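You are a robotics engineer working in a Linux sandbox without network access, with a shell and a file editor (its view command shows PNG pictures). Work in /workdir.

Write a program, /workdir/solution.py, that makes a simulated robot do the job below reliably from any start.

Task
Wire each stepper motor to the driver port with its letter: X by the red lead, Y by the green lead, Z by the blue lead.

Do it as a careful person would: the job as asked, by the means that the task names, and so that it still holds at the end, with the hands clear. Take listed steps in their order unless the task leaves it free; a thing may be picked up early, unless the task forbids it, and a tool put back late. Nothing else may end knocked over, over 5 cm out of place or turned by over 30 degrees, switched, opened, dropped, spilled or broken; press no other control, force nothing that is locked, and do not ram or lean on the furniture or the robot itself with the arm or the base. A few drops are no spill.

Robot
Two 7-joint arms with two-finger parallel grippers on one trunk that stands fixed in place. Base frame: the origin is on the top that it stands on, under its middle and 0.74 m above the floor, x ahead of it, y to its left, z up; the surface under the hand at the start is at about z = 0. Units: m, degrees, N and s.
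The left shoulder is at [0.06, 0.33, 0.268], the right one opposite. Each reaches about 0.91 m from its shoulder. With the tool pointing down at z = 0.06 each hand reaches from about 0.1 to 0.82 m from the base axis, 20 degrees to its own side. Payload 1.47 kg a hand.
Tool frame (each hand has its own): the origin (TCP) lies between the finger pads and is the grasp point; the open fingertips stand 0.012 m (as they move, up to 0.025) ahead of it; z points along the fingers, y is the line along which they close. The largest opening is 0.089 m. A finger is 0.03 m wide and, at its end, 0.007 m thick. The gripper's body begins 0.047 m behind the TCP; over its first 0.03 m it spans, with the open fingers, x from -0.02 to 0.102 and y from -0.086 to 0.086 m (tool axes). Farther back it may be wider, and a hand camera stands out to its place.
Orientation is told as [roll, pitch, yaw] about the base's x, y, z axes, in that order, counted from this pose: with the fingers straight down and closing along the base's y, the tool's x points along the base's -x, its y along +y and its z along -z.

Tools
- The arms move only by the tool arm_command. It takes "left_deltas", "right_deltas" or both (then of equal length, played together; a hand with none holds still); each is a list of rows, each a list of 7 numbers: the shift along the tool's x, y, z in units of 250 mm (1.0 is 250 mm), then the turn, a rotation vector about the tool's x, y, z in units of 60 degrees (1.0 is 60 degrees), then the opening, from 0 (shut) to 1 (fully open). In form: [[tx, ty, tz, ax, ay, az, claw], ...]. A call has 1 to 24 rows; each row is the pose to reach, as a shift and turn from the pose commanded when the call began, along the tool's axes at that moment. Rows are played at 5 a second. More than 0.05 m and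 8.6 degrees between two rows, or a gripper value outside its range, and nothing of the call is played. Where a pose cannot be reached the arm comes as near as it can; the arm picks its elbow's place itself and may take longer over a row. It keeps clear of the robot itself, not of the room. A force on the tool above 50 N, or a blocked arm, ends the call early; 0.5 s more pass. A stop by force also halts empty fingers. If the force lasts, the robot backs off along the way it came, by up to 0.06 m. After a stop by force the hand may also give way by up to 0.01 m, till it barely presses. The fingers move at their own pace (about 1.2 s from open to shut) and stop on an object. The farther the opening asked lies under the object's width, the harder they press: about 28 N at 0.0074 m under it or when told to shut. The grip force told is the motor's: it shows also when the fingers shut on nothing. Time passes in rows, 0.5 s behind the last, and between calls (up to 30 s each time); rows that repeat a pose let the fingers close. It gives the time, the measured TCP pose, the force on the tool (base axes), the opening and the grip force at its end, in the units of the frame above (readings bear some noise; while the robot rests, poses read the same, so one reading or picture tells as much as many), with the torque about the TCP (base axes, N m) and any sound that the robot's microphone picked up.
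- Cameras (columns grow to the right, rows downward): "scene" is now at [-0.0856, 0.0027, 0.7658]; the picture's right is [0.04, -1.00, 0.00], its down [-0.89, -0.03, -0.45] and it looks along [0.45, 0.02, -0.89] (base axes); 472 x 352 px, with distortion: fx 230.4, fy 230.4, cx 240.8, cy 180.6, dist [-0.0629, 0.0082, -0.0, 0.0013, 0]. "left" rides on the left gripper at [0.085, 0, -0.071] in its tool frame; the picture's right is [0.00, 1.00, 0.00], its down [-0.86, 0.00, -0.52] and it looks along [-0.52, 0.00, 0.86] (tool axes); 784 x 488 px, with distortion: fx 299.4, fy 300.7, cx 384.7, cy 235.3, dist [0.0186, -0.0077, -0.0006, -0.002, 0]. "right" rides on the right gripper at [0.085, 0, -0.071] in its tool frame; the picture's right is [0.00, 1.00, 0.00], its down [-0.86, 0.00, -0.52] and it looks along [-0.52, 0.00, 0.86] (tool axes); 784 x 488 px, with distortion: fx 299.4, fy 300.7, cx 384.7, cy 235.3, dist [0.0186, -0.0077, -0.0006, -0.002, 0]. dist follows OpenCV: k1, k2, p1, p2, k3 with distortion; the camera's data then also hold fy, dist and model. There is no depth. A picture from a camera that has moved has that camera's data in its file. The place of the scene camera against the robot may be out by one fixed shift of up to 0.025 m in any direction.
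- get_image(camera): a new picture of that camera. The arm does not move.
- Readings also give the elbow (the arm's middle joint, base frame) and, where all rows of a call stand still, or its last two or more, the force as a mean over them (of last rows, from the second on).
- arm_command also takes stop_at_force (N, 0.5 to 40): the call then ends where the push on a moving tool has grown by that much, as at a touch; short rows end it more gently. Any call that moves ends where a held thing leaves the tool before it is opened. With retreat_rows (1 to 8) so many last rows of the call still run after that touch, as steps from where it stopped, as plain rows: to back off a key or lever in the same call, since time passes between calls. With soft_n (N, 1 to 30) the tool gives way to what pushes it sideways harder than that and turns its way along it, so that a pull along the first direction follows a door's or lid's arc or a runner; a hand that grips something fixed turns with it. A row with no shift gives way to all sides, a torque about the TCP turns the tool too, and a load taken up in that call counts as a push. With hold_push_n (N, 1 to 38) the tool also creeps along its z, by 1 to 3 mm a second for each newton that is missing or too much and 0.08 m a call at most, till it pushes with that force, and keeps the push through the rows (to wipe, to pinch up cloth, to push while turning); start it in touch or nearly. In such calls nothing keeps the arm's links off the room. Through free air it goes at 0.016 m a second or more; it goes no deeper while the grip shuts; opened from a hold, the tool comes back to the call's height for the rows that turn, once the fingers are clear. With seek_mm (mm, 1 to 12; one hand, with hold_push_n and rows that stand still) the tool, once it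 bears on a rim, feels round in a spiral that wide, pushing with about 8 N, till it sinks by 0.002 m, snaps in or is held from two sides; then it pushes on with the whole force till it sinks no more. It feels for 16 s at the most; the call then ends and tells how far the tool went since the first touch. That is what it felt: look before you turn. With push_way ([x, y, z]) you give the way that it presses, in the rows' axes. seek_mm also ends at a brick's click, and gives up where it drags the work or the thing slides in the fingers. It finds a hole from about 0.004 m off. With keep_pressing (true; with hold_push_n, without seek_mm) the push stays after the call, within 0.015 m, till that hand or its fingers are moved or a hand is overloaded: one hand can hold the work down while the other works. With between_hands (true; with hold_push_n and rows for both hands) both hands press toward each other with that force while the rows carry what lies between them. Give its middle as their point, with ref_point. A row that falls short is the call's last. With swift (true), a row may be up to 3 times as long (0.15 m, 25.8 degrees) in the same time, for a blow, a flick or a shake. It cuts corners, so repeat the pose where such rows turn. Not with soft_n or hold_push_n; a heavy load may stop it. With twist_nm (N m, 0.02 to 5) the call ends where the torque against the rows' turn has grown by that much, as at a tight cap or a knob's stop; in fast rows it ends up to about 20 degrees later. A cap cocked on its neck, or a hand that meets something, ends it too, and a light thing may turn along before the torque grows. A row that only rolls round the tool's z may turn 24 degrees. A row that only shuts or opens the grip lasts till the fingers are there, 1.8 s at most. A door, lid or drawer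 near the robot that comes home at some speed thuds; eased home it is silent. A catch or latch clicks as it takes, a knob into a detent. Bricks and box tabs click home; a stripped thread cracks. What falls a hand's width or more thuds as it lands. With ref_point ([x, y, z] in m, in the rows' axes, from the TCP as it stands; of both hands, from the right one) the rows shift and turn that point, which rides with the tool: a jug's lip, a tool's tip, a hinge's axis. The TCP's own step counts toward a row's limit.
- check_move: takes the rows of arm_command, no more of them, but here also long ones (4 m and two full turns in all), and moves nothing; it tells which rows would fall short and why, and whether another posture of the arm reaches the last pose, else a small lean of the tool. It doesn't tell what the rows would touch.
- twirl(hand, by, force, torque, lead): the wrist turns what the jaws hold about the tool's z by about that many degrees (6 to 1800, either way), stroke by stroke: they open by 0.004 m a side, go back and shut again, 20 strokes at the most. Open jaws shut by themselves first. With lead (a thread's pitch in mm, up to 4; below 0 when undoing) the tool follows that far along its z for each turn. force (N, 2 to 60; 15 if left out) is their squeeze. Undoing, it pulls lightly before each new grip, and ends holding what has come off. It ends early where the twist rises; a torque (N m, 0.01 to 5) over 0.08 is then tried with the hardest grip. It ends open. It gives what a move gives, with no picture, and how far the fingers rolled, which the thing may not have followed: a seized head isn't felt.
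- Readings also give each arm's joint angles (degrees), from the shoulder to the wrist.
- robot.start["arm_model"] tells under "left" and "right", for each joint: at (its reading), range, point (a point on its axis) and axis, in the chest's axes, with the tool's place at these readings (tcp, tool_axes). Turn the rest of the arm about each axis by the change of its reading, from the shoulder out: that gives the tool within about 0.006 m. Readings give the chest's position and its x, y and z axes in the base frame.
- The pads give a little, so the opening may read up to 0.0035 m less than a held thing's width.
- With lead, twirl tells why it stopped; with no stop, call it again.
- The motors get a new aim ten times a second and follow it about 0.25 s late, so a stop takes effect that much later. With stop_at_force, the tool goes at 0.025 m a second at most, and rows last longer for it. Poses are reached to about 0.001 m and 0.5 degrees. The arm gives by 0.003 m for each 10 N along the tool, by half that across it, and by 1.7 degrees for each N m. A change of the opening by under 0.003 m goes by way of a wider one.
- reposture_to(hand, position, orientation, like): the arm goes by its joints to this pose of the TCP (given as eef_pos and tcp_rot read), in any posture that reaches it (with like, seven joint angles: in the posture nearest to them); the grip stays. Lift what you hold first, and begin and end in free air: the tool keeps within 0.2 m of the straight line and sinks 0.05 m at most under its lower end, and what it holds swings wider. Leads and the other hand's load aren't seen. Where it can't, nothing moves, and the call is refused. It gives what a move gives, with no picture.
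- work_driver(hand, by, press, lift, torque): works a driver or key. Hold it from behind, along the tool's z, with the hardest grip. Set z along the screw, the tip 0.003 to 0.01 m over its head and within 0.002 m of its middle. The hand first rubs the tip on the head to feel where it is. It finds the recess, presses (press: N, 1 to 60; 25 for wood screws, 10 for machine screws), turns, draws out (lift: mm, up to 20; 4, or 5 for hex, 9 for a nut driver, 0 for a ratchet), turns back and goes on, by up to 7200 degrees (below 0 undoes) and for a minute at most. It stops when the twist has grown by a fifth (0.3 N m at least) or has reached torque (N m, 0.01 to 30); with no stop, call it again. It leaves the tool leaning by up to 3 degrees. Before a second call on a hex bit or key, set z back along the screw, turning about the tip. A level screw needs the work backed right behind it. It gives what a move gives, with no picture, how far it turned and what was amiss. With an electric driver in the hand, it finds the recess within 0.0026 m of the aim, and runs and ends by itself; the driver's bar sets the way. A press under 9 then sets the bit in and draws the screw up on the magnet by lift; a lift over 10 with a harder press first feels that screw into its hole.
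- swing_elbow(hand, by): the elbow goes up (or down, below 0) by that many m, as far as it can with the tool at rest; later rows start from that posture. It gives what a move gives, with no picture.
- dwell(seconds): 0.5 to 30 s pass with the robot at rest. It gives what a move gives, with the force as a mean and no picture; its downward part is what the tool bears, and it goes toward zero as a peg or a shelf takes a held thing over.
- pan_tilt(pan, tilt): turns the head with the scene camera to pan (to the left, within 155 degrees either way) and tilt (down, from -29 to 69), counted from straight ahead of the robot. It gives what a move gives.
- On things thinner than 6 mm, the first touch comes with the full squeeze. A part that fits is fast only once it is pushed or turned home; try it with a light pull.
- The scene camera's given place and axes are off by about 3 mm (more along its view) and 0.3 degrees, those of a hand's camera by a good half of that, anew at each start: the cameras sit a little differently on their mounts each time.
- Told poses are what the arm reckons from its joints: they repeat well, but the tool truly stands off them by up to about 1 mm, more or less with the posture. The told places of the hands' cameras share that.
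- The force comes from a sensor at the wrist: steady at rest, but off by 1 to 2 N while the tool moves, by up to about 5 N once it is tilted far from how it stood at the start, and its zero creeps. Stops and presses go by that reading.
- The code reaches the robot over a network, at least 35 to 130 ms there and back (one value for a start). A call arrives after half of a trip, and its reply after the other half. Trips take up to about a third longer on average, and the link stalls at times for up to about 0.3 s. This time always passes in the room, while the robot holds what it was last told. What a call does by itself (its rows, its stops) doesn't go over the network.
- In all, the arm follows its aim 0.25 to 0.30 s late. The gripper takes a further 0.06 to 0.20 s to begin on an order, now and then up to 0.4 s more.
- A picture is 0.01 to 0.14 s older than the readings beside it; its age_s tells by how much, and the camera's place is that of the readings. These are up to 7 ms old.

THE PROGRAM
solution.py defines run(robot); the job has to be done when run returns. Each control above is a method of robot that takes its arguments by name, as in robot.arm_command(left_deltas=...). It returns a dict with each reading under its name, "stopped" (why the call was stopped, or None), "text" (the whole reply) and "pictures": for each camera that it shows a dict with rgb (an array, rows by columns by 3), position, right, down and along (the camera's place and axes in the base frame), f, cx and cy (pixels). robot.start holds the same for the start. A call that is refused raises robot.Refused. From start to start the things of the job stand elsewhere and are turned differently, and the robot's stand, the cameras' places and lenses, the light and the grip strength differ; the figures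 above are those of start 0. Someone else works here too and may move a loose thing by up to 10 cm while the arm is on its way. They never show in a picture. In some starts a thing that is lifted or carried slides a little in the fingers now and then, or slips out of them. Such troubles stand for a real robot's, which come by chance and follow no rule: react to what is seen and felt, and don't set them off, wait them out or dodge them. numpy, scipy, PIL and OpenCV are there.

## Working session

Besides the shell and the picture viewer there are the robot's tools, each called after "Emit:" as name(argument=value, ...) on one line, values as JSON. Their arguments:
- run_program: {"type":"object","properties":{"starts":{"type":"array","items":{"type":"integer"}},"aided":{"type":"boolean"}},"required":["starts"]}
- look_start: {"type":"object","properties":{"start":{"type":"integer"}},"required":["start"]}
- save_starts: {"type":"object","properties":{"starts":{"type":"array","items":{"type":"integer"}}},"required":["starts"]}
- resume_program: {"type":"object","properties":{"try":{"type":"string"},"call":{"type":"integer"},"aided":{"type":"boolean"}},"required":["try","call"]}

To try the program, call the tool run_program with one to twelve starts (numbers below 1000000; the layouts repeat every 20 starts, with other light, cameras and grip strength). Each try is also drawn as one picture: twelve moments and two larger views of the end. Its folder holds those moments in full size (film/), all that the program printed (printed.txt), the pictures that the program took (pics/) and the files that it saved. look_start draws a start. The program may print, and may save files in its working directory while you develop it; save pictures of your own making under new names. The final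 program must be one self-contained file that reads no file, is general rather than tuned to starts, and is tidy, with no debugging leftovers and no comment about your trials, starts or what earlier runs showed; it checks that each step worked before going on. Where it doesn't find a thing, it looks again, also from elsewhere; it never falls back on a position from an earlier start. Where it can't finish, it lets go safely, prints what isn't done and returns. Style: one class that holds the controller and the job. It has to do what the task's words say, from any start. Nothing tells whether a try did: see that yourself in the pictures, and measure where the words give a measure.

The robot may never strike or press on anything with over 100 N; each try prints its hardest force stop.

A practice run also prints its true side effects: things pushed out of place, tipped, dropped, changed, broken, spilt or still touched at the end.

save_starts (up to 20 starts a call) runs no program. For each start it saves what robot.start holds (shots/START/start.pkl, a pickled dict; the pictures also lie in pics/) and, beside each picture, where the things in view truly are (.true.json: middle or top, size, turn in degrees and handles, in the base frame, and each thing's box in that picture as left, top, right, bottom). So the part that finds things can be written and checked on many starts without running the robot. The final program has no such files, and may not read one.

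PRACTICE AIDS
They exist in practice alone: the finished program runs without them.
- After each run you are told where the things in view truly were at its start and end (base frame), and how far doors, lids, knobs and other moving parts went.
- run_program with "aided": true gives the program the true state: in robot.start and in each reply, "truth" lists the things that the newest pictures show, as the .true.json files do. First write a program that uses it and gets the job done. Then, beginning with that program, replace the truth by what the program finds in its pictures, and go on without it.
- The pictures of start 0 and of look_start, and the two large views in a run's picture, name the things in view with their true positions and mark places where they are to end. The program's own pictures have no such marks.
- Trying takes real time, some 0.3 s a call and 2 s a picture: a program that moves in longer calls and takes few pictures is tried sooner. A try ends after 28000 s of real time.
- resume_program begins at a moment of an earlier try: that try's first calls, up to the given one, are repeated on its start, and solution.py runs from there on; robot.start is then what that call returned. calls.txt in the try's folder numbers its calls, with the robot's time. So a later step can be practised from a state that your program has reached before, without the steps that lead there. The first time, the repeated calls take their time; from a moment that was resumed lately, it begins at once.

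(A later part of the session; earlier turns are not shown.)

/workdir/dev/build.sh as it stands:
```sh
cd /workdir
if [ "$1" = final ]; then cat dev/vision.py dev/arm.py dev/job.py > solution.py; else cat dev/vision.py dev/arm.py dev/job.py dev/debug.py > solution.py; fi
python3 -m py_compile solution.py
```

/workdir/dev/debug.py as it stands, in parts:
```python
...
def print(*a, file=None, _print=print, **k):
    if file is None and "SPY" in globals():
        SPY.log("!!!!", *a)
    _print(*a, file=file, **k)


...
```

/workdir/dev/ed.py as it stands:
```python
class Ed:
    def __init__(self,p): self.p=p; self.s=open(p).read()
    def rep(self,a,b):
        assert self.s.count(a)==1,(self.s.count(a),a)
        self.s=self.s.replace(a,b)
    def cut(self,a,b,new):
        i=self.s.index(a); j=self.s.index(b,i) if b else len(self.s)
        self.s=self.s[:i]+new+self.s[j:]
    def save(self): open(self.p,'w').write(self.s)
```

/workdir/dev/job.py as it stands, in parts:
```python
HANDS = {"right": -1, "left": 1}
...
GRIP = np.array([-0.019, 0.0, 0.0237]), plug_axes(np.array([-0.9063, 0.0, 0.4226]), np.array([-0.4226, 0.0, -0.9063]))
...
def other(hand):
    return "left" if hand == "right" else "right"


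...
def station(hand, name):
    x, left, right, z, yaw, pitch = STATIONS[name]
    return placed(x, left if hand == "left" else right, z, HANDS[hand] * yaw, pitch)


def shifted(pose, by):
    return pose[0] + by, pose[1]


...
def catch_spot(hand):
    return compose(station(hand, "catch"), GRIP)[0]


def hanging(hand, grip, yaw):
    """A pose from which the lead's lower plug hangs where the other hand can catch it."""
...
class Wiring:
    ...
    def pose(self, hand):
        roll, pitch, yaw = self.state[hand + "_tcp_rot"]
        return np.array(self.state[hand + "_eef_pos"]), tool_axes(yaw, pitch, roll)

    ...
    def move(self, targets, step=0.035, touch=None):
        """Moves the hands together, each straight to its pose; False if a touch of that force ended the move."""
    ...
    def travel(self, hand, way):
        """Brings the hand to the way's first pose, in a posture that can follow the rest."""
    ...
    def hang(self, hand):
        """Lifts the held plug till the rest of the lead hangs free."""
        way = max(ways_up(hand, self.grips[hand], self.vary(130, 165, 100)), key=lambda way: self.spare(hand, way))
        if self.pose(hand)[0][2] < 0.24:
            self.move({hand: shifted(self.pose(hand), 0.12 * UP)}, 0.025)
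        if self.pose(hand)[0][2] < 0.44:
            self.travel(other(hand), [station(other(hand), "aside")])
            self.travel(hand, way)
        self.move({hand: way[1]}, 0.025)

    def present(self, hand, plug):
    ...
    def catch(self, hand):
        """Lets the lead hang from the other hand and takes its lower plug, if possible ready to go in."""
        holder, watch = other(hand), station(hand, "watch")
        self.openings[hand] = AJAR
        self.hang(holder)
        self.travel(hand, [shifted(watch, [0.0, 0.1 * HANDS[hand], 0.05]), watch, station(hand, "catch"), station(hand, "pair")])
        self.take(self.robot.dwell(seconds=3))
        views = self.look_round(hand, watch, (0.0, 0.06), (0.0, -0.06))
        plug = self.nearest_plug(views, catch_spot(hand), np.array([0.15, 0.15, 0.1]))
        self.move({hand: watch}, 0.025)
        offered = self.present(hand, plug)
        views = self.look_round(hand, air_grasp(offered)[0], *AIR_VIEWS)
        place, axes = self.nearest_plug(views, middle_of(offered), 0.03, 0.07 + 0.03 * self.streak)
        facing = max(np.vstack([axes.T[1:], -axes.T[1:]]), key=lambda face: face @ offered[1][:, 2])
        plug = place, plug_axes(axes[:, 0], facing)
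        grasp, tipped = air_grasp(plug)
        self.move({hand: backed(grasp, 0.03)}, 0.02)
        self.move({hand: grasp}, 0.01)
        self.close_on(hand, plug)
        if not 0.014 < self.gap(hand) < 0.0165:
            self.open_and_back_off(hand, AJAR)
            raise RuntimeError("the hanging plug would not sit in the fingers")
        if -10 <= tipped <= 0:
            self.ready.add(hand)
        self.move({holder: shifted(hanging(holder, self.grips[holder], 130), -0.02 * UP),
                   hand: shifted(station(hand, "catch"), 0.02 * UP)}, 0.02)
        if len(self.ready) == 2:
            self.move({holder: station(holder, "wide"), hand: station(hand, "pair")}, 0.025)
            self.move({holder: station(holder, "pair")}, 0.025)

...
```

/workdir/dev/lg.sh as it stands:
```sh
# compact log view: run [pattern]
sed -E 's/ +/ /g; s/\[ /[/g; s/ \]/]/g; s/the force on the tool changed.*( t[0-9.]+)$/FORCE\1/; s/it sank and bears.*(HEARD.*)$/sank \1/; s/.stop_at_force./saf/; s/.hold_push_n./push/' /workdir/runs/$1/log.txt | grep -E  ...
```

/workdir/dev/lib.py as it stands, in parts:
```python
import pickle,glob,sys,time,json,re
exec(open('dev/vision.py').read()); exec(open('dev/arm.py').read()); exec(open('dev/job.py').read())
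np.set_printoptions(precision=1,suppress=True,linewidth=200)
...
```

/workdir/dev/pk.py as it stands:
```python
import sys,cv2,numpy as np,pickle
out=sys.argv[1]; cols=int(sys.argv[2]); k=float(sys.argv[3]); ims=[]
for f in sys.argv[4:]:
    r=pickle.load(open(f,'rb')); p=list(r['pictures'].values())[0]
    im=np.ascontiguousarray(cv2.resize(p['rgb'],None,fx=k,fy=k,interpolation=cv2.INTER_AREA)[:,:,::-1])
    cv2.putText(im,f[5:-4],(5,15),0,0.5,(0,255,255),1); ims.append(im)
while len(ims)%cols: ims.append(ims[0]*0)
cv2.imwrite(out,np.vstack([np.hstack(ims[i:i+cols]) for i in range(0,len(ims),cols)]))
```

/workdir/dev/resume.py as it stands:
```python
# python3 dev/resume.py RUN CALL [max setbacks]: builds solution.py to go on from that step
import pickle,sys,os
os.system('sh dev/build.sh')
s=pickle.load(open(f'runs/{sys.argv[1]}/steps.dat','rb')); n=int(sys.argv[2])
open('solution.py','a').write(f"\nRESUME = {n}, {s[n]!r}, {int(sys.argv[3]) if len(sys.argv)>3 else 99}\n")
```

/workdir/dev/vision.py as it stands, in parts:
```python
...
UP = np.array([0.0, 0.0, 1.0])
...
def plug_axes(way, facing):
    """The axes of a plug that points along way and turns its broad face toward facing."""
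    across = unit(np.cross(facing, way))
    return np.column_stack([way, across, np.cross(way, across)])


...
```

```bash
cd /workdir; sh dev/lg.sh 027_start119 "STEP|!!!!|find_|PIC|lay_anew|true|HEARD" 190 | grep -v mind_elbow | head -120
```

```text
STEP 557 Y grips ready seated ('Z', 'motor') ('Z', 'driver') ('Y', 'motor') ('Y', 'driver')
566 survey PIC 1 right
567 survey PIC 2 left
 find_row YZX [204.5 92.8 38.5] yaw 0.0 s0.91
 find_row YZX [201.7 89.7 38.5] yaw -0.2 s0.92
 find_row XYZE [308.6 47.6 34.5] yaw -5.9 s0.91
 find_row XYZE [306.7 45.6 34.5] yaw -6.0 s0.93
 find_plugs none; best 0.211
!!!! Setback: no part of the red lead lies free to be taken.
STEP 567 X grips ready seated ('Z', 'motor') ('Z', 'driver') ('Y', 'motor') ('Y', 'driver')
572 survey PIC 3 right
573 survey PIC 4 left
 find_row YZX [204.5 93.1 38.5] yaw -0.0 s0.90
 find_row YZX [201.7 88.6 38.5] yaw -0.2 s0.91
 find_row XYZE [308.8 47.5 34.5] yaw -5.9 s0.91
 find_row XYZE [306.6 44.9 34.5] yaw -6.0 s0.92
 find_plugs none; best 0.213
!!!! Setback: no part of the red lead lies free to be taken.
STEP 573 X grips ready seated ('Z', 'motor') ('Z', 'driver') ('Y', 'motor') ('Y', 'driver')
578 survey PIC 5 right
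579 survey PIC 6 left
 find_row YZX [204.3 92.6 38.5] yaw 0.0 s0.91
 find_row YZX [202.2 90.1 38.5] yaw -0.2 s0.92
 find_row XYZE [308.4 47.6 34.5] yaw -5.9 s0.92
 find_row XYZE [306.9 45.9 34.5] yaw -6.0 s0.93
581 lay_anew>reach_for>travel r [432.8 -197. 331.9] [-3 28 -24] F[1.4 1. -0.9] g26.0 j[-62 29 91 95 -6 104 -122] s36 {saf: 7.0} t842.4
583 lay_anew>reach_for>travel r [406.5 -322.8 357.4] [-2 18 -37] F[0.9 0.7 -0.8] g26.0 j[-100 35 118 105 -15 104 -118] s45 {saf: 6.717157287525381} t848.5
585 lay_anew>reach_for>travel r [379.6 -450.7 380.5] [0 10 -50] F[0.9 0.7 -0.8] g26.0 j[-117 45 126 106 -26 107 -117] s59 {saf: 6.408392021690038} t854.7
588 lay_anew>reach_for>travel l [431.1 110.1 309.5] [10 34 43] F[-0.3 0. -0.5] g32.0 j[-44 28 77 93 2 98 -104] s32 {saf: 7.0} t859.3
591 lay_anew>reach_for>travel l [401.7 48.5 309.3] [16 27 74] F[-0.4 -0.1 -0.8] g32.0 j[-57 22 94 106 7 82 -73] s27 {saf: 6.625834261322606} t863.9
594 lay_anew>reach_for>travel l [372.9 -11.3 309.] [18 18 101] F[-0.1 0.3 -0.4] g32.0 j[-58 26 107 113 0 69 -33] s30 {saf: 6.452277442494834} t868.5
597 lay_anew>reach_for>travel l [342.8 -71.8 308.8] [15 10 127] F[-0.2 0.1 -0.4] g32.0 j[-50 20 108 112 -5 63 4] s23 {saf: 6.461483519286549} t873.0
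600 lay_anew>reach_for>travel l [314.2 -131. 308.9] [8 3 153] F[0.1 0.2 -0.2] g32.0 j[-15 20 85 100 -16 70 46] s24 {saf: 6.359687576256715} t877.6
603 lay_anew>reach_for>travel l [284.1 -191.8 307.7] [0 0 -180] F[-0.2 -0.1 -0.4] g32.0 j[18 35 71 78 -33 89 86] s40 {saf: 6.359687576256715} t882.4
605 lay_anew l [284. -192.3 176.4] [0 0 180] F[0. -0.4 -0.2] g32.0 j[15 41 67 95 -39 71 91] s40 {saf: 6.0} t888.4
607 lay_anew l [284.6 -191.9 46.5] [0 0 -180] F[-0.3 -0.2 -0.3] g32.0 j[19 50 57 101 -50 58 97] s41 {saf: 5.587689437438234} t894.4
609 lay_anew l [284. -191.9 25.2] [0 0 -180] F[-0.1 -0.4 -0.2] g32.0 j[21 52 55 101 -52 56 98] s41 {saf: 4.0} t896.8
610 lay_anew>close_on>set_fingers l [284.1 -191.9 25.2] [0 0 -180] F[-0.1 -0.5 -0.2] g4.4 j[21 52 55 101 -52 56 98] s41 t898.6
612 lay_anew l [284.3 -191.5 132.6] [0 0 -180] F[-0.2 -0.6 -0.5] g4.4 j[15 44 65 98 -43 66 94] s41 {saf: 7.0} t903.7
614 lay_anew l [284.4 -192.1 240.9] [0 0 180] F[-0.1 -0.1 -0.7] g4.4 j[15 37 71 89 -36 79 89] s39 {saf: 6.66833752096446} t908.8
616 lay_anew l [285.1 -192.2 348.3] [0 0 -180] F[-0.4 -0.9 -0.6] g4.4 j[22 35 70 70 -32 95 85] s41 {saf: 6.359687576256715} t913.9
618 lay_anew>put_down r [379.8 -450. 380.2] [0 10 -50] F[0.7 0.4 -0.9] g26.0 j[-127 38 128 107 -20 103 -124] s48 {saf: 7.0} t914.9
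620 lay_anew>put_down l [312.4 -156.8 363.] [4 -6 -158] F[-0.2 -1. -0.7] g4.4 j[4 28 75 80 -22 87 99] s34 {saf: 7.0} t917.5
623 lay_anew>put_down l [341.2 -120.7 379.7] [5 -12 -136] F[-0.5 -0.1 -0.8] g4.4 j[-15 31 92 87 -22 82 119] s41 {saf: 6.046060798583055} t921.4
625 lay_anew>put_down l [368.6 -85.7 395.9] [4 -19 -114] F[-0.6 0. -0.7] g4.4 j[-36 29 103 95 -17 75 134] s39 {saf: 6.05660188679434} t924.8
627 lay_anew>put_down l [397.7 -50.4 410.2] [0 -25 -90] F[0. 0.2 -0.9] g4.4 j[-52 30 113 102 -16 68 151] s39 {saf: 5.951191151829848} t927.5
629 lay_anew>put_down l [397. 43.6 285.9] [0 -25 -90] F[0.2 0.1 -0.7] g4.4 j[-72 45 118 130 -26 56 149] s48 {saf: 7.0} t935.2
631 lay_anew>put_down l [396.5 136.7 164.5] [0 -25 -90] F[-0.5 0. 0.1] g4.4 j[-85 52 106 147 -38 46 140] s53 {saf: 6.7} t942.1
633 lay_anew>put_down l [396.8 229.8 40.7] [0 -24 -90] F[-0.7 -0.1 -0.7] g4.4 j[-88 52 80 152 -53 34 128] s51 {saf: 5.864218330839945} t949.1
634 lay_anew>put_down>let_go>set_fingers l [396.7 229.7 40.7] [0 -24 -90] F[0. 0.2 -0.3] g44.4 j[-88 52 80 152 -53 34 128] s51 t950.9
!!!! Setback: the red lead had to be laid out anew.
STEP 637 X grips ready seated ('Z', 'motor') ('Z', 'driver') ('Y', 'motor') ('Y', 'driver')
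648 survey PIC 7 right
649 survey PIC 8 left
 find_row YZX [204.2 92.7 38.5] yaw 0.0 s0.91
 find_row YZX [201.9 89.6 38.5] yaw -0.2 s0.92
 find_row XYZE [308.3 47.6 34.5] yaw -5.9 s0.91
 find_row XYZE [306.8 45.5 34.5] yaw -6.0 s0.92
 find_plugs [361.8 58.4 10.9] a[26.9 -95.3 -13.9] w[96.2 25.9 8.6] m0.032 | [314.8 237.9 11.9] a[-63.9 76.9 1.3] w[3.8 1.4 99.9] m0.035
670 pick PIC 9 right
673 pick PIC 10 right
676 pick PIC 11 right
 find_plugs [312.3 240.6 6.5] a[-63.9 76.6 -7.] w[2.2 10.9 99.4] m0.027
STEP 687 X grips right ready seated ('Z', 'motor') ('Z', 'driver') ('Y', 'motor') ('Y', 'driver')
713 catch PIC 12 left
 true [([0.372, -0.004, 0.274], -11.0, 7)]
 held right true-believed(tool mm) [-1.1 0.9 -0.9] tilt 138 believed 48.6
716 catch PIC 13 left
 true [([0.372, -0.004, 0.274], -11.0, 7)]
 held right true-believed(tool mm) [-1.1 0.8 -0.9] tilt 138 believed 48.6
 find_plugs none; best 9.000
 find_plugs none; best 9.000
!!!! Setback: the red plug is not where it was expected.
STEP 716 X grips right ready seated ('Z', 'motor') ('Z', 'driver') ('Y', 'motor') ('Y', 'driver')
728 catch PIC 14 left
 true [([0.392, -0.002, 0.275], -47.0, 7)]
 held right true-believed(tool mm) [-0.2 1. -0.7] tilt 137 believed 49.1
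731 catch PIC 15 left
 true [([0.392, -0.002, 0.275], -47.0, 7)]
 held right true-believed(tool mm) [-0.2 1. -0.7] tilt 137 believed 49.1
 find_plugs none; best 9.000
 find_plugs none; best 9.000
!!!! Setback: the red plug is not where it was expected.
STEP 731 X grips right ready seated ('Z', 'motor') ('Z', 'driver') ('Y', 'motor') ('Y', 'driver')
746 catch PIC 16 left
 true [([0.362, -0.012, 0.275], 11.0, 7)]
 held right true-believed(tool mm) [-1.2 1.1 -1.] tilt 137 believed 49.1
749 catch PIC 17 left
 true [([0.362, -0.012, 0.275], 11.0, 7)]
 held right true-believed(tool mm) [-1.2 1.1 -1.] tilt 137 believed 49.1
 find_plugs none; best 9.000
 find_plugs none; best 9.000
!!!! Setback: the red plug is not where it was expected.
STEP 749 X grips right ready seated ('Z', 'motor') ('Z', 'driver') ('Y', 'motor') ('Y', 'driver')
760 catch PIC 18 left
 true [([0.372, -0.004, 0.275], -14.0, 7)]
 held right true-believed(tool mm) [-0.9 1. -1.1] tilt 137 believed 49.0
763 catch PIC 19 left
 true [([0.372, -0.004, 0.275], -14.0, 7)]
 held right true-believed(tool mm) [-0.9 1. -1.1] tilt 137 believed 49.0
 find_plugs none; best 9.000
 find_plugs none; best 9.000
!!!! Setback: the red plug is not where it was expected.
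!!!! Not done: the red lead is not in the motor's X port.
!!!! Not done: the red lead is not in the driver's X port.
```

View /workdir/runs/027_start119/film.png

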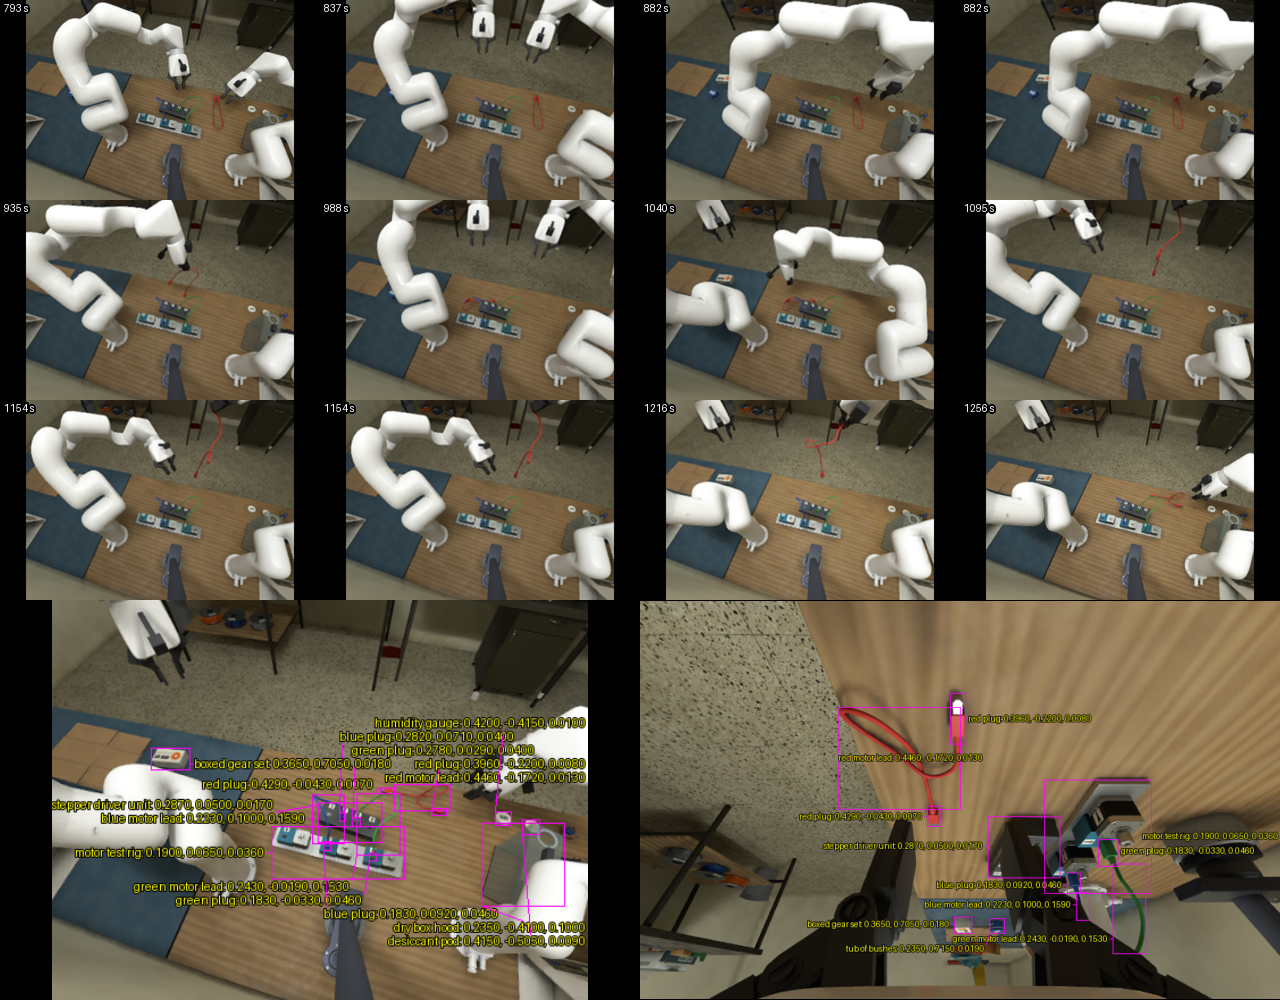

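```bash
cd /workdir; ls runs/027_start119/film; python3 dev/pk.py view/a.png 2 0.9 runs/027_start119/007_* runs/027_start119/008_* runs/027_start119/009_* runs/027_start119/012_* runs/027_start119/013_* runs/027_start119/014_*
```

```text
00_793s.png
01_837s.png
02_882s.png
03_882s.png
04_935s.png
05_988s.png
06_1040s.png
07_1095s.png
08_1154s.png
09_1154s.png
10_1216s.png
11_1256s.png
```

View /workdir/view/a.png

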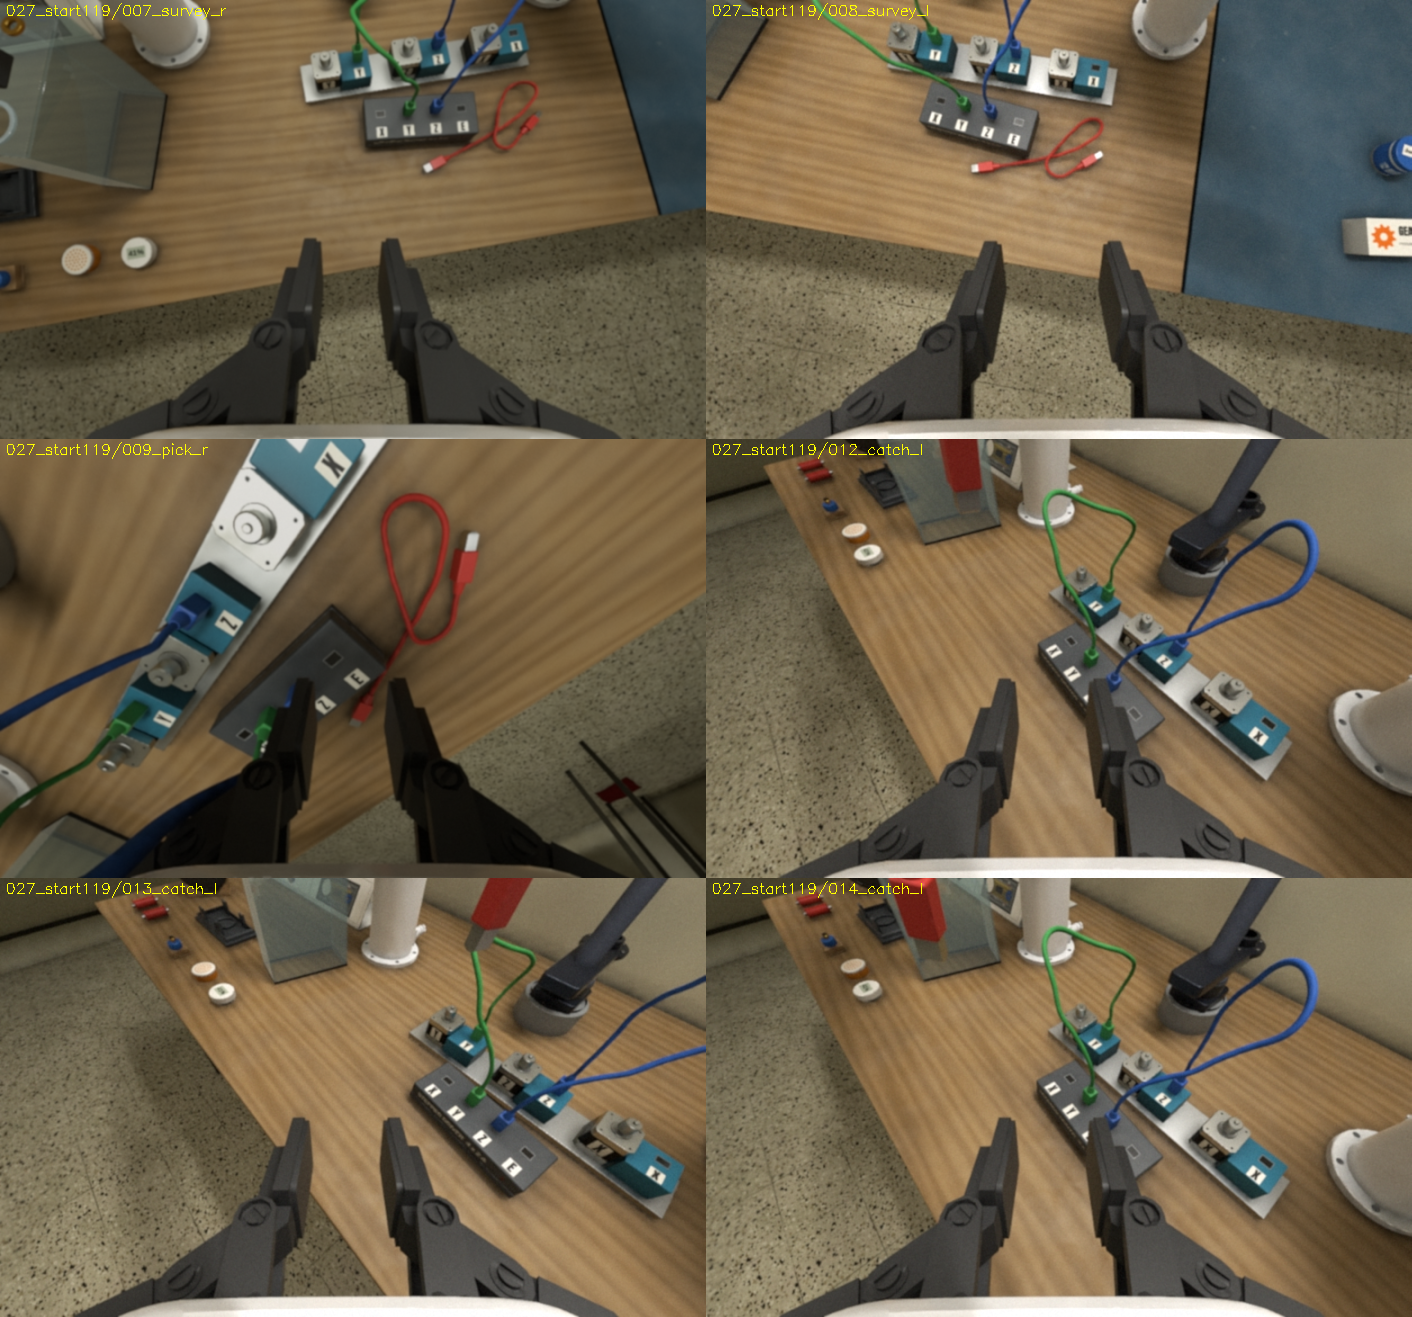

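```bash
cd /workdir; python3 - <<'E'
import cv2,numpy as np
ims=[]
for f in ['04_935s','07_1095s','08_1154s','10_1216s','11_1256s']:
    im=cv2.imread(f'runs/027_start119/film/{f}.png'); print(im.shape)
    h,w=im.shape[:2]
    ims.append(cv2.resize(im[:int(h*0.62),int(w*0.48):int(w*0.9)],(400,440),interpolation=cv2.INTER_CUBIC))
ims.append(ims[0]*0)
cv2.imwrite('view/a.png',np.vstack([np.hstack(ims[:3]),np.hstack(ims[3:])]))
E
ls runs/027_start119/pics | head; sh dev/lg.sh 027_start119 "catch" 200 | grep -v mind_elbow | head -30
```

```text
(400, 640, 3)
(400, 640, 3)
(400, 640, 3)
(400, 640, 3)
(400, 640, 3)
621_right.json
621_right.png
622_left.json
622_left.png
627_right.json
627_right.png
628_left.json
628_left.png
633_right.json
633_right.png
689 catch>hang>travel l [379.8 520.3 380.6] [0 10 50] F[-0.1 -0.5 -0.5] g32.4 j[-128 33 120 101 -21 104 -135] s44 t1068.8
691 catch>hang>travel r [340.5 145.6 426.1] [3 15 -59] F[0.6 0.5 -0.9] g12.8 j[-3 35 90 73 -28 90 -42] s49 {saf: 7.0} t1074.0
693 catch>hang>travel r [361.9 64. 498.6] [3 30 -69] F[0.8 0.3 -0.9] g12.8 j[-36 38 114 85 -20 83 -38] s58 {saf: 6.858578643762691} t1079.2
696 catch>hang>travel r [380.5 -18.4 571.5] [0 45 -80] F[0.8 0.4 -0.8] g12.8 j[-58 43 127 89 -10 79 -36] s67 {saf: 6.7} t1085.6
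699 catch>hang r [388.1 -21.2 570.8] [0 45 -105] F[0.7 -0.1 -0.5] g13.2 j[-91 33 144 102 -1 63 -24] s39 {saf: 7.0} t1088.3
701 catch>hang r [395. -21.7 571.7] [0 45 -130] F[0.6 -0.1 -0.3] g13.2 j[-107 31 159 107 -13 57 2] s23 {saf: 6.3442561475698} t1089.8
704 catch>travel l [406. 406.3 347.1] [0 28 50] F[-0.1 0. -0.5] g32.4 j[-112 24 106 101 -2 105 -131] s31 t1092.7
707 catch>travel l [432.9 293. 312.4] [1 47 50] F[-0.4 0.3 -0.9] g32.4 j[-82 37 89 101 4 101 -114] s43 t1095.3
709 catch>travel l [460.8 181.3 281.1] [-1 65 49] F[-0.7 0.3 -0.5] g32.4 j[-61 49 78 100 12 92 -109] s50 t1097.7
710 catch dwell t1101.3
712 catch l [415.1 117.9 230.2] [-1 65 49] F[-0.5 0.3 -0.6] g32.4 j[-62 47 80 116 14 77 -111] s48 t1103.7
713 catch PIC 12 left
715 catch l [505.5 40.7 228.6] [1 65 50] F[-0.8 0.2 -0.5] g32.4 j[-35 57 69 90 11 80 -104] s53 t1105.6
716 catch PIC 13 left
718 catch>hang r [398.1 -26.2 571.7] [0 45 -148] F[0.6 -0.7 -0.8] g13.2 j[-91 32 154 104 -36 66 32] s29 {saf: 7.0} t1107.2
721 catch>hang r [400. -31.6 572.3] [0 45 -165] F[-0.2 -0.2 -0.3] g13.2 j[-82 29 153 99 -49 79 53] s27 {saf: 6.33667504192892} t1109.7
724 catch>travel l [459.8 179.4 280.8] [1 65 50] F[-0.8 0.1 -0.7] g32.4 j[-61 47 77 100 13 93 -109] s49 {saf: 7.0} t1117.9
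725 catch dwell t1121.5
727 catch l [414.7 119.1 229.8] [0 65 50] F[-0.7 0.2 -0.5] g32.4 j[-62 46 79 116 15 78 -112] s46 {saf: 7.0} t1125.9
728 catch PIC 14 left
730 catch l [506. 40.9 230.5] [-1 65 49] F[-0.6 0.3 -0.7] g32.4 j[-35 56 69 90 12 80 -105] s52 {saf: 7.0} t1131.7
731 catch PIC 15 left
733 catch>hang r [395.3 -26.7 571.6] [0 45 -143] F[0.1 -0.8 -0.5] g12.8 j[-58 46 144 103 -58 81 41] s63 {saf: 7.0} t1133.2
736 catch>hang r [391.8 -22.9 571.8] [0 45 -122] F[0.2 -0.4 -0.5] g13.2 j[-62 49 141 103 -43 72 15] s69 {saf: 6.683772233983162} t1135.7
739 catch>hang r [387.8 -18.9 571.4] [0 45 -100] F[0.5 -0.5 -0.8] g13.2 j[-67 45 135 99 -20 68 -16] s64 {saf: 6.452277442494834} t1138.3
742 catch>travel l [460. 179.8 280.2] [-1 65 49] F[-0.6 0.2 -0.7] g32.4 j[-61 47 77 101 14 92 -110] s48 {saf: 7.0} t1146.4
743 catch dwell t1150.0
745 catch l [413.5 119.1 229.9] [0 65 50] F[-0.9 0.4 -0.6] g32.4 j[-61 45 78 116 16 78 -113] s45 {saf: 7.0} t1154.4
746 catch PIC 16 left
748 catch l [505.4 41.3 229.9] [1 65 50] F[-1.2 0.6 -0.6] g32.4 j[-35 55 68 90 12 80 -105] s51 {saf: 7.0} t1160.2
```

View /workdir/view/a.png

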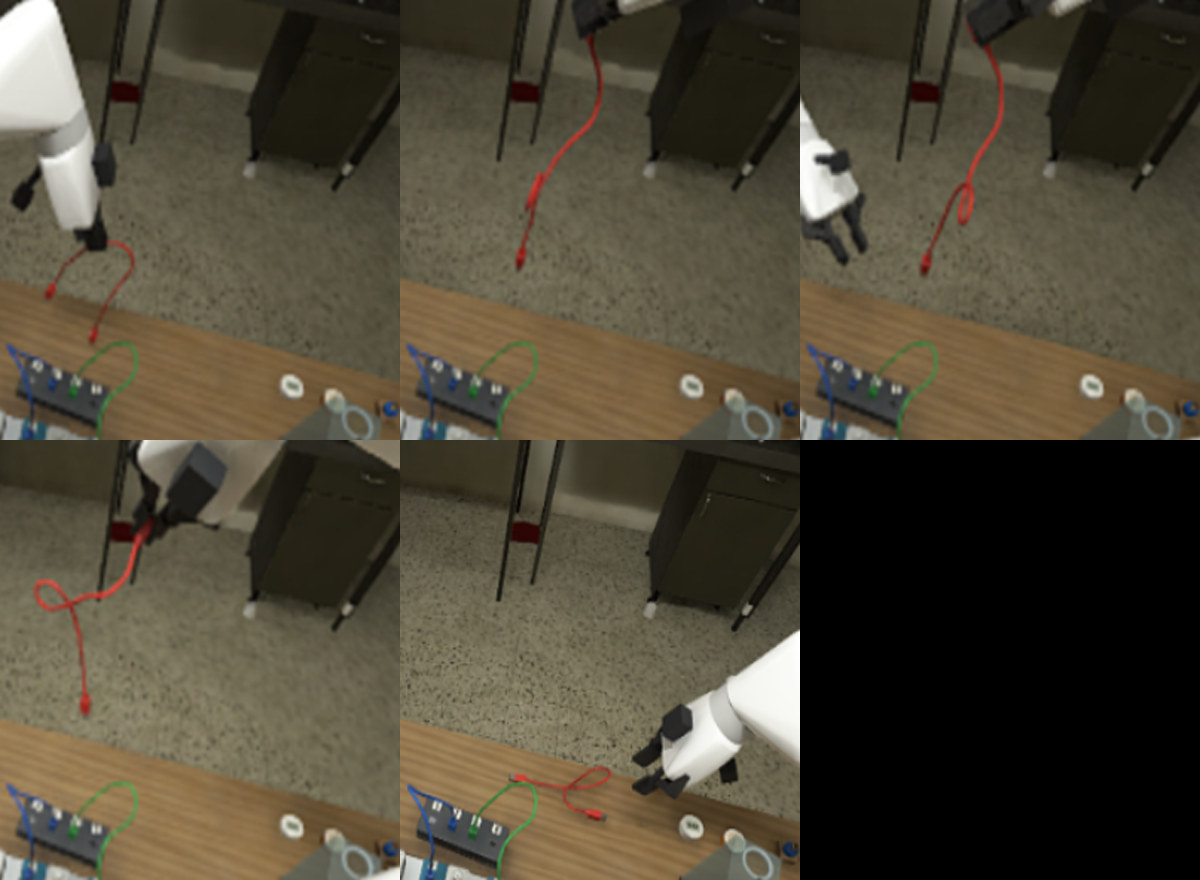

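```bash
cd /workdir; python3 - <<'E'
exec(open('dev/ed.py').read())
e=Ed('dev/job.py')
e.rep('''        """Lifts the held plug till the rest of the lead hangs free."""''','''        """Lifts the held plug till the rest of the lead hangs free; after a miss less high, as a looped cord hangs short."""''')
e.rep('''        if self.pose(hand)[0][2] < 0.44:
            self.travel(other(hand), [station(other(hand), "aside")])
            self.travel(hand, way)
        self.move({hand: way[1]}, 0.025)
''','''        if self.pose(hand)[0][2] < way[1][0][2] - 0.04 and not self.streak or self.pose(hand)[0][2] < 0.36:
            self.travel(other(hand), [station(other(hand), "aside")])
            self.travel(hand, way)
        self.move({hand: shifted(way[1], -0.07 * (self.streak % 4 in (2, 3)) * UP)}, 0.025)
''')
e.save()
E
grep -n "0.44" dev/job.py; python3 - <<'E'
import os; os.chdir('/workdir')
exec(open('dev/lib.py').read())
for h in HANDS:
    print(hanging(h,GRIP,130)[0], catch_spot(h))
g=(np.array([0.0115,0,0.0215]),plug_axes(np.array([1.,0,0]),-UP)); g2=(np.array([-0.0115,0,0.0215]),plug_axes(np.array([-1.,0,0]),-UP))
print(hanging('right',g,130)[0]*1000,hanging('right',g2,130)[0]*1000,hanging('right',GRIP,130)[0]*1000,catch_spot('left')*1000)
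E
```

```text
[ 0.3 -0.1  0.5] [0.4 0.  0.1]
[0.3 0.1 0.5] [ 0.4 -0.   0.1]
[393.3 -24.7 573.4] [333.8 -95.6 528.8] [330.3 -99.7 491.6] [384.4 -35.3 145.8]
```

```bash
cd /workdir; python3 - <<'E'
exec(open('dev/ed.py').read())
e=Ed('dev/job.py')
e.rep('''        if self.pose(hand)[0][2] < way[1][0][2] - 0.04 and not self.streak or self.pose(hand)[0][2] < 0.36:
''','''        if self.pose(hand)[0][2] < 0.44:
''')
e.rep('''        """Lifts the held plug till the rest of the lead hangs free; after a miss less high, as a looped cord hangs short."""''','''        """Lifts the held plug till the lead hangs free; after two misses less high, as a looped cord hangs short."""''')
e.rep("-0.07 * (self.streak % 4 in (2, 3)) * UP","-0.08 * (self.streak % 4 > 1) * UP")
e.rep('''        self.move({holder: shifted(hanging(holder, self.grips[holder], 130), -0.02 * UP),
                   hand: shifted(station(hand, "catch"), 0.02 * UP)}, 0.02)
''','''        slack = hanging(holder, self.grips[holder], 130)
        slack[0][2] = min(slack[0][2] - 0.02, self.pose(holder)[0][2])
        self.move({holder: slack, hand: shifted(station(hand, "catch"), 0.02 * UP)}, 0.02)
''')
e.save()
E
python3 dev/resume.py 027_start119 731 0; cat runs/027_start119/calls.txt | sed -n '1,3p;725,735p' | cut -c1-150; wc -l runs/027_start119/calls.txt
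```

```text
1 2.9 s reposture_to
2 3.0 s check_move
3 3.8 s arm_command
725 1121.5 s dwell
726 1121.6 s check_move
727 1125.9 s arm_command
728 1126.1 s get_image
729 1126.2 s check_move
730 1131.7 s arm_command
731 1131.8 s get_image
732 1132.0 s check_move
733 1133.2 s arm_command
734 1134.4 s swing_elbow
735 1134.5 s check_move
797 runs/027_start119/calls.txt
```

Emit:
resume_program(try="027_start119", call=731, aided=true)

```text
start 119: the program ran to its end; ended at 3446 s after 1483 calls; force stops 0; side effects: none; picture: runs/028_start119/film.png
truly, at the start (base frame, m): red motor lead middle [0.328, -0.203, 0.003]; red plug middle [0.437, -0.138, 0.007], turned -71.0 degrees; red plug middle [0.454, -0.187, 0.007], turned -71.0 degrees; green motor lead middle [0.35, 0.052, 0.003]; green plug middle [0.382, -0.062, 0.007], turned -163.0 degrees; green plug middle [0.332, -0.077, 0.007], turned -163.0 degrees; blue motor lead middle [0.315, 0.313, 0.003]; blue plug middle [0.427, 0.372, 0.007], turned -74.0 degrees; blue plug middle [0.441, 0.322, 0.007], turned -74.0 degrees; stepper driver unit middle [0.287, 0.05, 0.017], turned 84.0 degrees; dry box hood middle [0.235, -0.41, 0.1], turned 165.0 degrees; humidity gauge middle [0.42, -0.415, 0.01], turned 90.0 degrees; motor test rig middle [0.19, 0.065, 0.036], turned 90.0 degrees
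truly, at the end (base frame, m): red motor lead middle [0.426, 0.052, 0.011]; red plug middle [0.347, -0.1, 0.01], turned -174.0 degrees; red plug middle [0.397, 0.225, 0.01], turned 19.0 degrees; green motor lead middle [0.243, -0.019, 0.153]; green plug middle [0.278, 0.029, 0.04], turned 84.0 degrees; green plug middle [0.183, -0.033, 0.046], turned 89.0 degrees; blue motor lead middle [0.223, 0.1, 0.159]; blue plug middle [0.183, 0.092, 0.046], turned 90.0 degrees; blue plug middle [0.282, 0.071, 0.04], turned 84.0 degrees; stepper driver unit middle [0.287, 0.05, 0.017], turned 84.0 degrees; motor test rig middle [0.19, 0.065, 0.036], turned 90.0 degrees; dry box hood middle [0.235, -0.41, 0.1], turned 165.0 degrees; humidity gauge middle [0.42, -0.415, 0.01], turned 90.0 degrees; desiccant pod middle [0.415, -0.505, 0.009], turned 90.0 degrees; dry box base middle [0.295, -0.655, 0.02], turned 90.0 degrees
Setback: a plug slipped out of the fingers.
Setback: a plug slipped out of the fingers.
Setback: the red plug is not where it was expected.
Setback: a plug slipped out of the fingers.
Setback: a plug slipped out of the fingers.
Setback: a plug slipped out of the fingers.
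Setback: a plug slipped out of the fingers.
Setback: a plug slipped out of the fingers.
Setback: the red plug is not where it was expected.
Setback: a plug slipped out of the fingers.
Not done: the red lead is not in the motor's X port.
Not done: the red lead is not in the driver's X port.
```

```bash
cd /workdir; sh dev/lg.sh 028_start119 "STEP|!!!!|true \[|HEARD|FORCE" 170 | head -90
```

```text
STEP 731 X grips right ready seated ('Z', 'motor') ('Z', 'driver') ('Y', 'motor') ('Y', 'driver')
 true [([0.382, -0.001, 0.201], -18.0, 8)]
 true [([0.382, -0.001, 0.201], -18.0, 8)]
 true [([0.384, -0.028, 0.168], -46.0, 7)]
 true [([0.384, -0.028, 0.168], -46.0, 7)]
 true [([0.384, -0.028, 0.168], -46.0, 7)]
STEP 773 X grips right left ready left seated ('Z', 'motor') ('Z', 'driver') ('Y', 'motor') ('Y', 'driver')
!!!! Setback: a plug slipped out of the fingers.
STEP 794 X grips left ready left seated ('Z', 'motor') ('Z', 'driver') ('Y', 'motor') ('Y', 'driver')
 true [([0.393, 0.009, 0.162], -117.0, 42)]
 true [([0.393, 0.009, 0.162], -117.0, 42)]
 true [([0.383, 0.027, 0.163], -126.0, 44)]
 true [([0.383, 0.027, 0.163], -126.0, 44)]
 true [([0.383, 0.027, 0.163], -126.0, 44)]
STEP 835 X grips left right ready left seated ('Z', 'motor') ('Z', 'driver') ('Y', 'motor') ('Y', 'driver')
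STEP 854 X grips left ready left seated ('Z', 'motor') ('Z', 'driver') ('Y', 'motor') ('Y', 'driver')
 true [([0.384, 0.0, 0.156], -120.0, 34)]
 true [([0.384, 0.0, 0.156], -120.0, 34)]
 true [([0.389, 0.034, 0.156], -149.0, 35)]
 true [([0.389, 0.034, 0.156], -149.0, 35)]
 true [([0.389, 0.034, 0.156], -149.0, 35)]
STEP 896 X grips left right ready left seated ('Z', 'motor') ('Z', 'driver') ('Y', 'motor') ('Y', 'driver')
!!!! Setback: a plug slipped out of the fingers.
STEP 914 X grips left ready left seated ('Z', 'motor') ('Z', 'driver') ('Y', 'motor') ('Y', 'driver')
 true [([0.355, 0.019, 0.152], 176.0, 32)]
 true [([0.355, 0.019, 0.152], 176.0, 32)]
 true [([0.382, 0.04, 0.152], -156.0, 31)]
 true [([0.382, 0.04, 0.152], -156.0, 31)]
 true [([0.382, 0.04, 0.152], -156.0, 31)]
STEP 952 X grips left right ready left seated ('Z', 'motor') ('Z', 'driver') ('Y', 'motor') ('Y', 'driver')
STEP 974 X grips left ready left seated ('Z', 'motor') ('Z', 'driver') ('Y', 'motor') ('Y', 'driver')
 true [([0.386, 0.044, 0.146], 176.0, 26)]
 true [([0.345, 0.014, 0.154], 175.0, 34)]
!!!! Setback: the red plug is not where it was expected.
STEP 986 X grips left ready left seated ('Z', 'motor') ('Z', 'driver') ('Y', 'motor') ('Y', 'driver')
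 true [([0.364, 0.015, 0.151], -156.0, 30)]
 true [([0.364, 0.015, 0.151], -156.0, 30)]
 true [([0.382, 0.03, 0.152], -136.0, 31)]
 true [([0.382, 0.03, 0.152], -136.0, 31)]
 true [([0.382, 0.03, 0.152], -136.0, 31)]
STEP 1022 X grips left right ready left seated ('Z', 'motor') ('Z', 'driver') ('Y', 'motor') ('Y', 'driver')
STEP 1044 X grips left ready left seated ('Z', 'motor') ('Z', 'driver') ('Y', 'motor') ('Y', 'driver')
 true [([0.364, 0.009, 0.151], -156.0, 30)]
 true [([0.364, 0.009, 0.151], -156.0, 30)]
 true [([0.383, 0.037, 0.151], -126.0, 30)]
 true [([0.383, 0.037, 0.151], -126.0, 30)]
 true [([0.383, 0.037, 0.151], -126.0, 30)]
STEP 1084 X grips left right ready left seated ('Z', 'motor') ('Z', 'driver') ('Y', 'motor') ('Y', 'driver')
STEP 1106 X grips left ready left seated ('Z', 'motor') ('Z', 'driver') ('Y', 'motor') ('Y', 'driver')
 true [([0.373, 0.016, 0.148], -155.0, 29)]
 true [([0.373, 0.016, 0.148], -155.0, 29)]
 true [([0.377, 0.025, 0.151], -146.0, 30)]
 true [([0.377, 0.025, 0.151], -146.0, 30)]
 true [([0.377, 0.025, 0.151], -146.0, 30)]
STEP 1143 X grips left right ready left seated ('Z', 'motor') ('Z', 'driver') ('Y', 'motor') ('Y', 'driver')
STEP 1163 X grips left ready left seated ('Z', 'motor') ('Z', 'driver') ('Y', 'motor') ('Y', 'driver')
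 true [([0.363, 0.017, 0.146], -156.0, 28)]
 true [([0.363, 0.017, 0.146], -156.0, 28)]
 true [([0.385, 0.031, 0.147], -136.0, 29)]
 true [([0.385, 0.031, 0.147], -136.0, 29)]
 true [([0.385, 0.031, 0.147], -136.0, 29)]
STEP 1200 X grips left right ready left seated ('Z', 'motor') ('Z', 'driver') ('Y', 'motor') ('Y', 'driver')
STEP 1220 X grips left ready left seated ('Z', 'motor') ('Z', 'driver') ('Y', 'motor') ('Y', 'driver')
 true [([0.364, 0.01, 0.148], -155.0, 29)]
 true [([0.364, 0.01, 0.148], -155.0, 29)]
 true [([0.382, 0.037, 0.148], -126.0, 29)]
 true [([0.382, 0.037, 0.148], -126.0, 29)]
 true [([0.382, 0.037, 0.148], -126.0, 29)]
STEP 1260 X grips left right ready left seated ('Z', 'motor') ('Z', 'driver') ('Y', 'motor') ('Y', 'driver')
!!!! Setback: a plug slipped out of the fingers.
STEP 1267 X grips left ready left seated ('Z', 'motor') ('Z', 'driver') ('Y', 'motor') ('Y', 'driver')
 true [([0.383, 0.017, 0.143], -120.0, 27)]
 true [([0.383, 0.017, 0.143], -120.0, 27)]
 true [([0.382, 0.02, 0.146], -139.0, 29)]
 true [([0.382, 0.02, 0.146], -139.0, 29)]
 true [([0.382, 0.02, 0.146], -139.0, 29)]
STEP 1307 X grips left right ready left seated ('Z', 'motor') ('Z', 'driver') ('Y', 'motor') ('Y', 'driver')
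STEP 1327 X grips left ready left seated ('Z', 'motor') ('Z', 'driver') ('Y', 'motor') ('Y', 'driver')
 true [([0.391, 0.014, 0.145], -118.0, 29)]
 true [([0.391, 0.014, 0.145], -118.0, 29)]
 true [([0.38, 0.027, 0.146], -129.0, 29)]
 true [([0.38, 0.027, 0.146], -129.0, 29)]
 true [([0.38, 0.027, 0.146], -129.0, 29)]
STEP 1368 X grips left right ready left seated ('Z', 'motor') ('Z', 'driver') ('Y', 'motor') ('Y', 'driver')
STEP 1389 X grips left ready left seated ('Z', 'motor') ('Z', 'driver') ('Y', 'motor') ('Y', 'driver')
 true [([0.387, 0.015, 0.144], -119.0, 27)]
 true [([0.387, 0.015, 0.144], -119.0, 27)]
 true [([0.382, 0.026, 0.145], -139.0, 29)]
 true [([0.382, 0.026, 0.145], -139.0, 29)]
 true [([0.382, 0.026, 0.145], -139.0, 29)]
```

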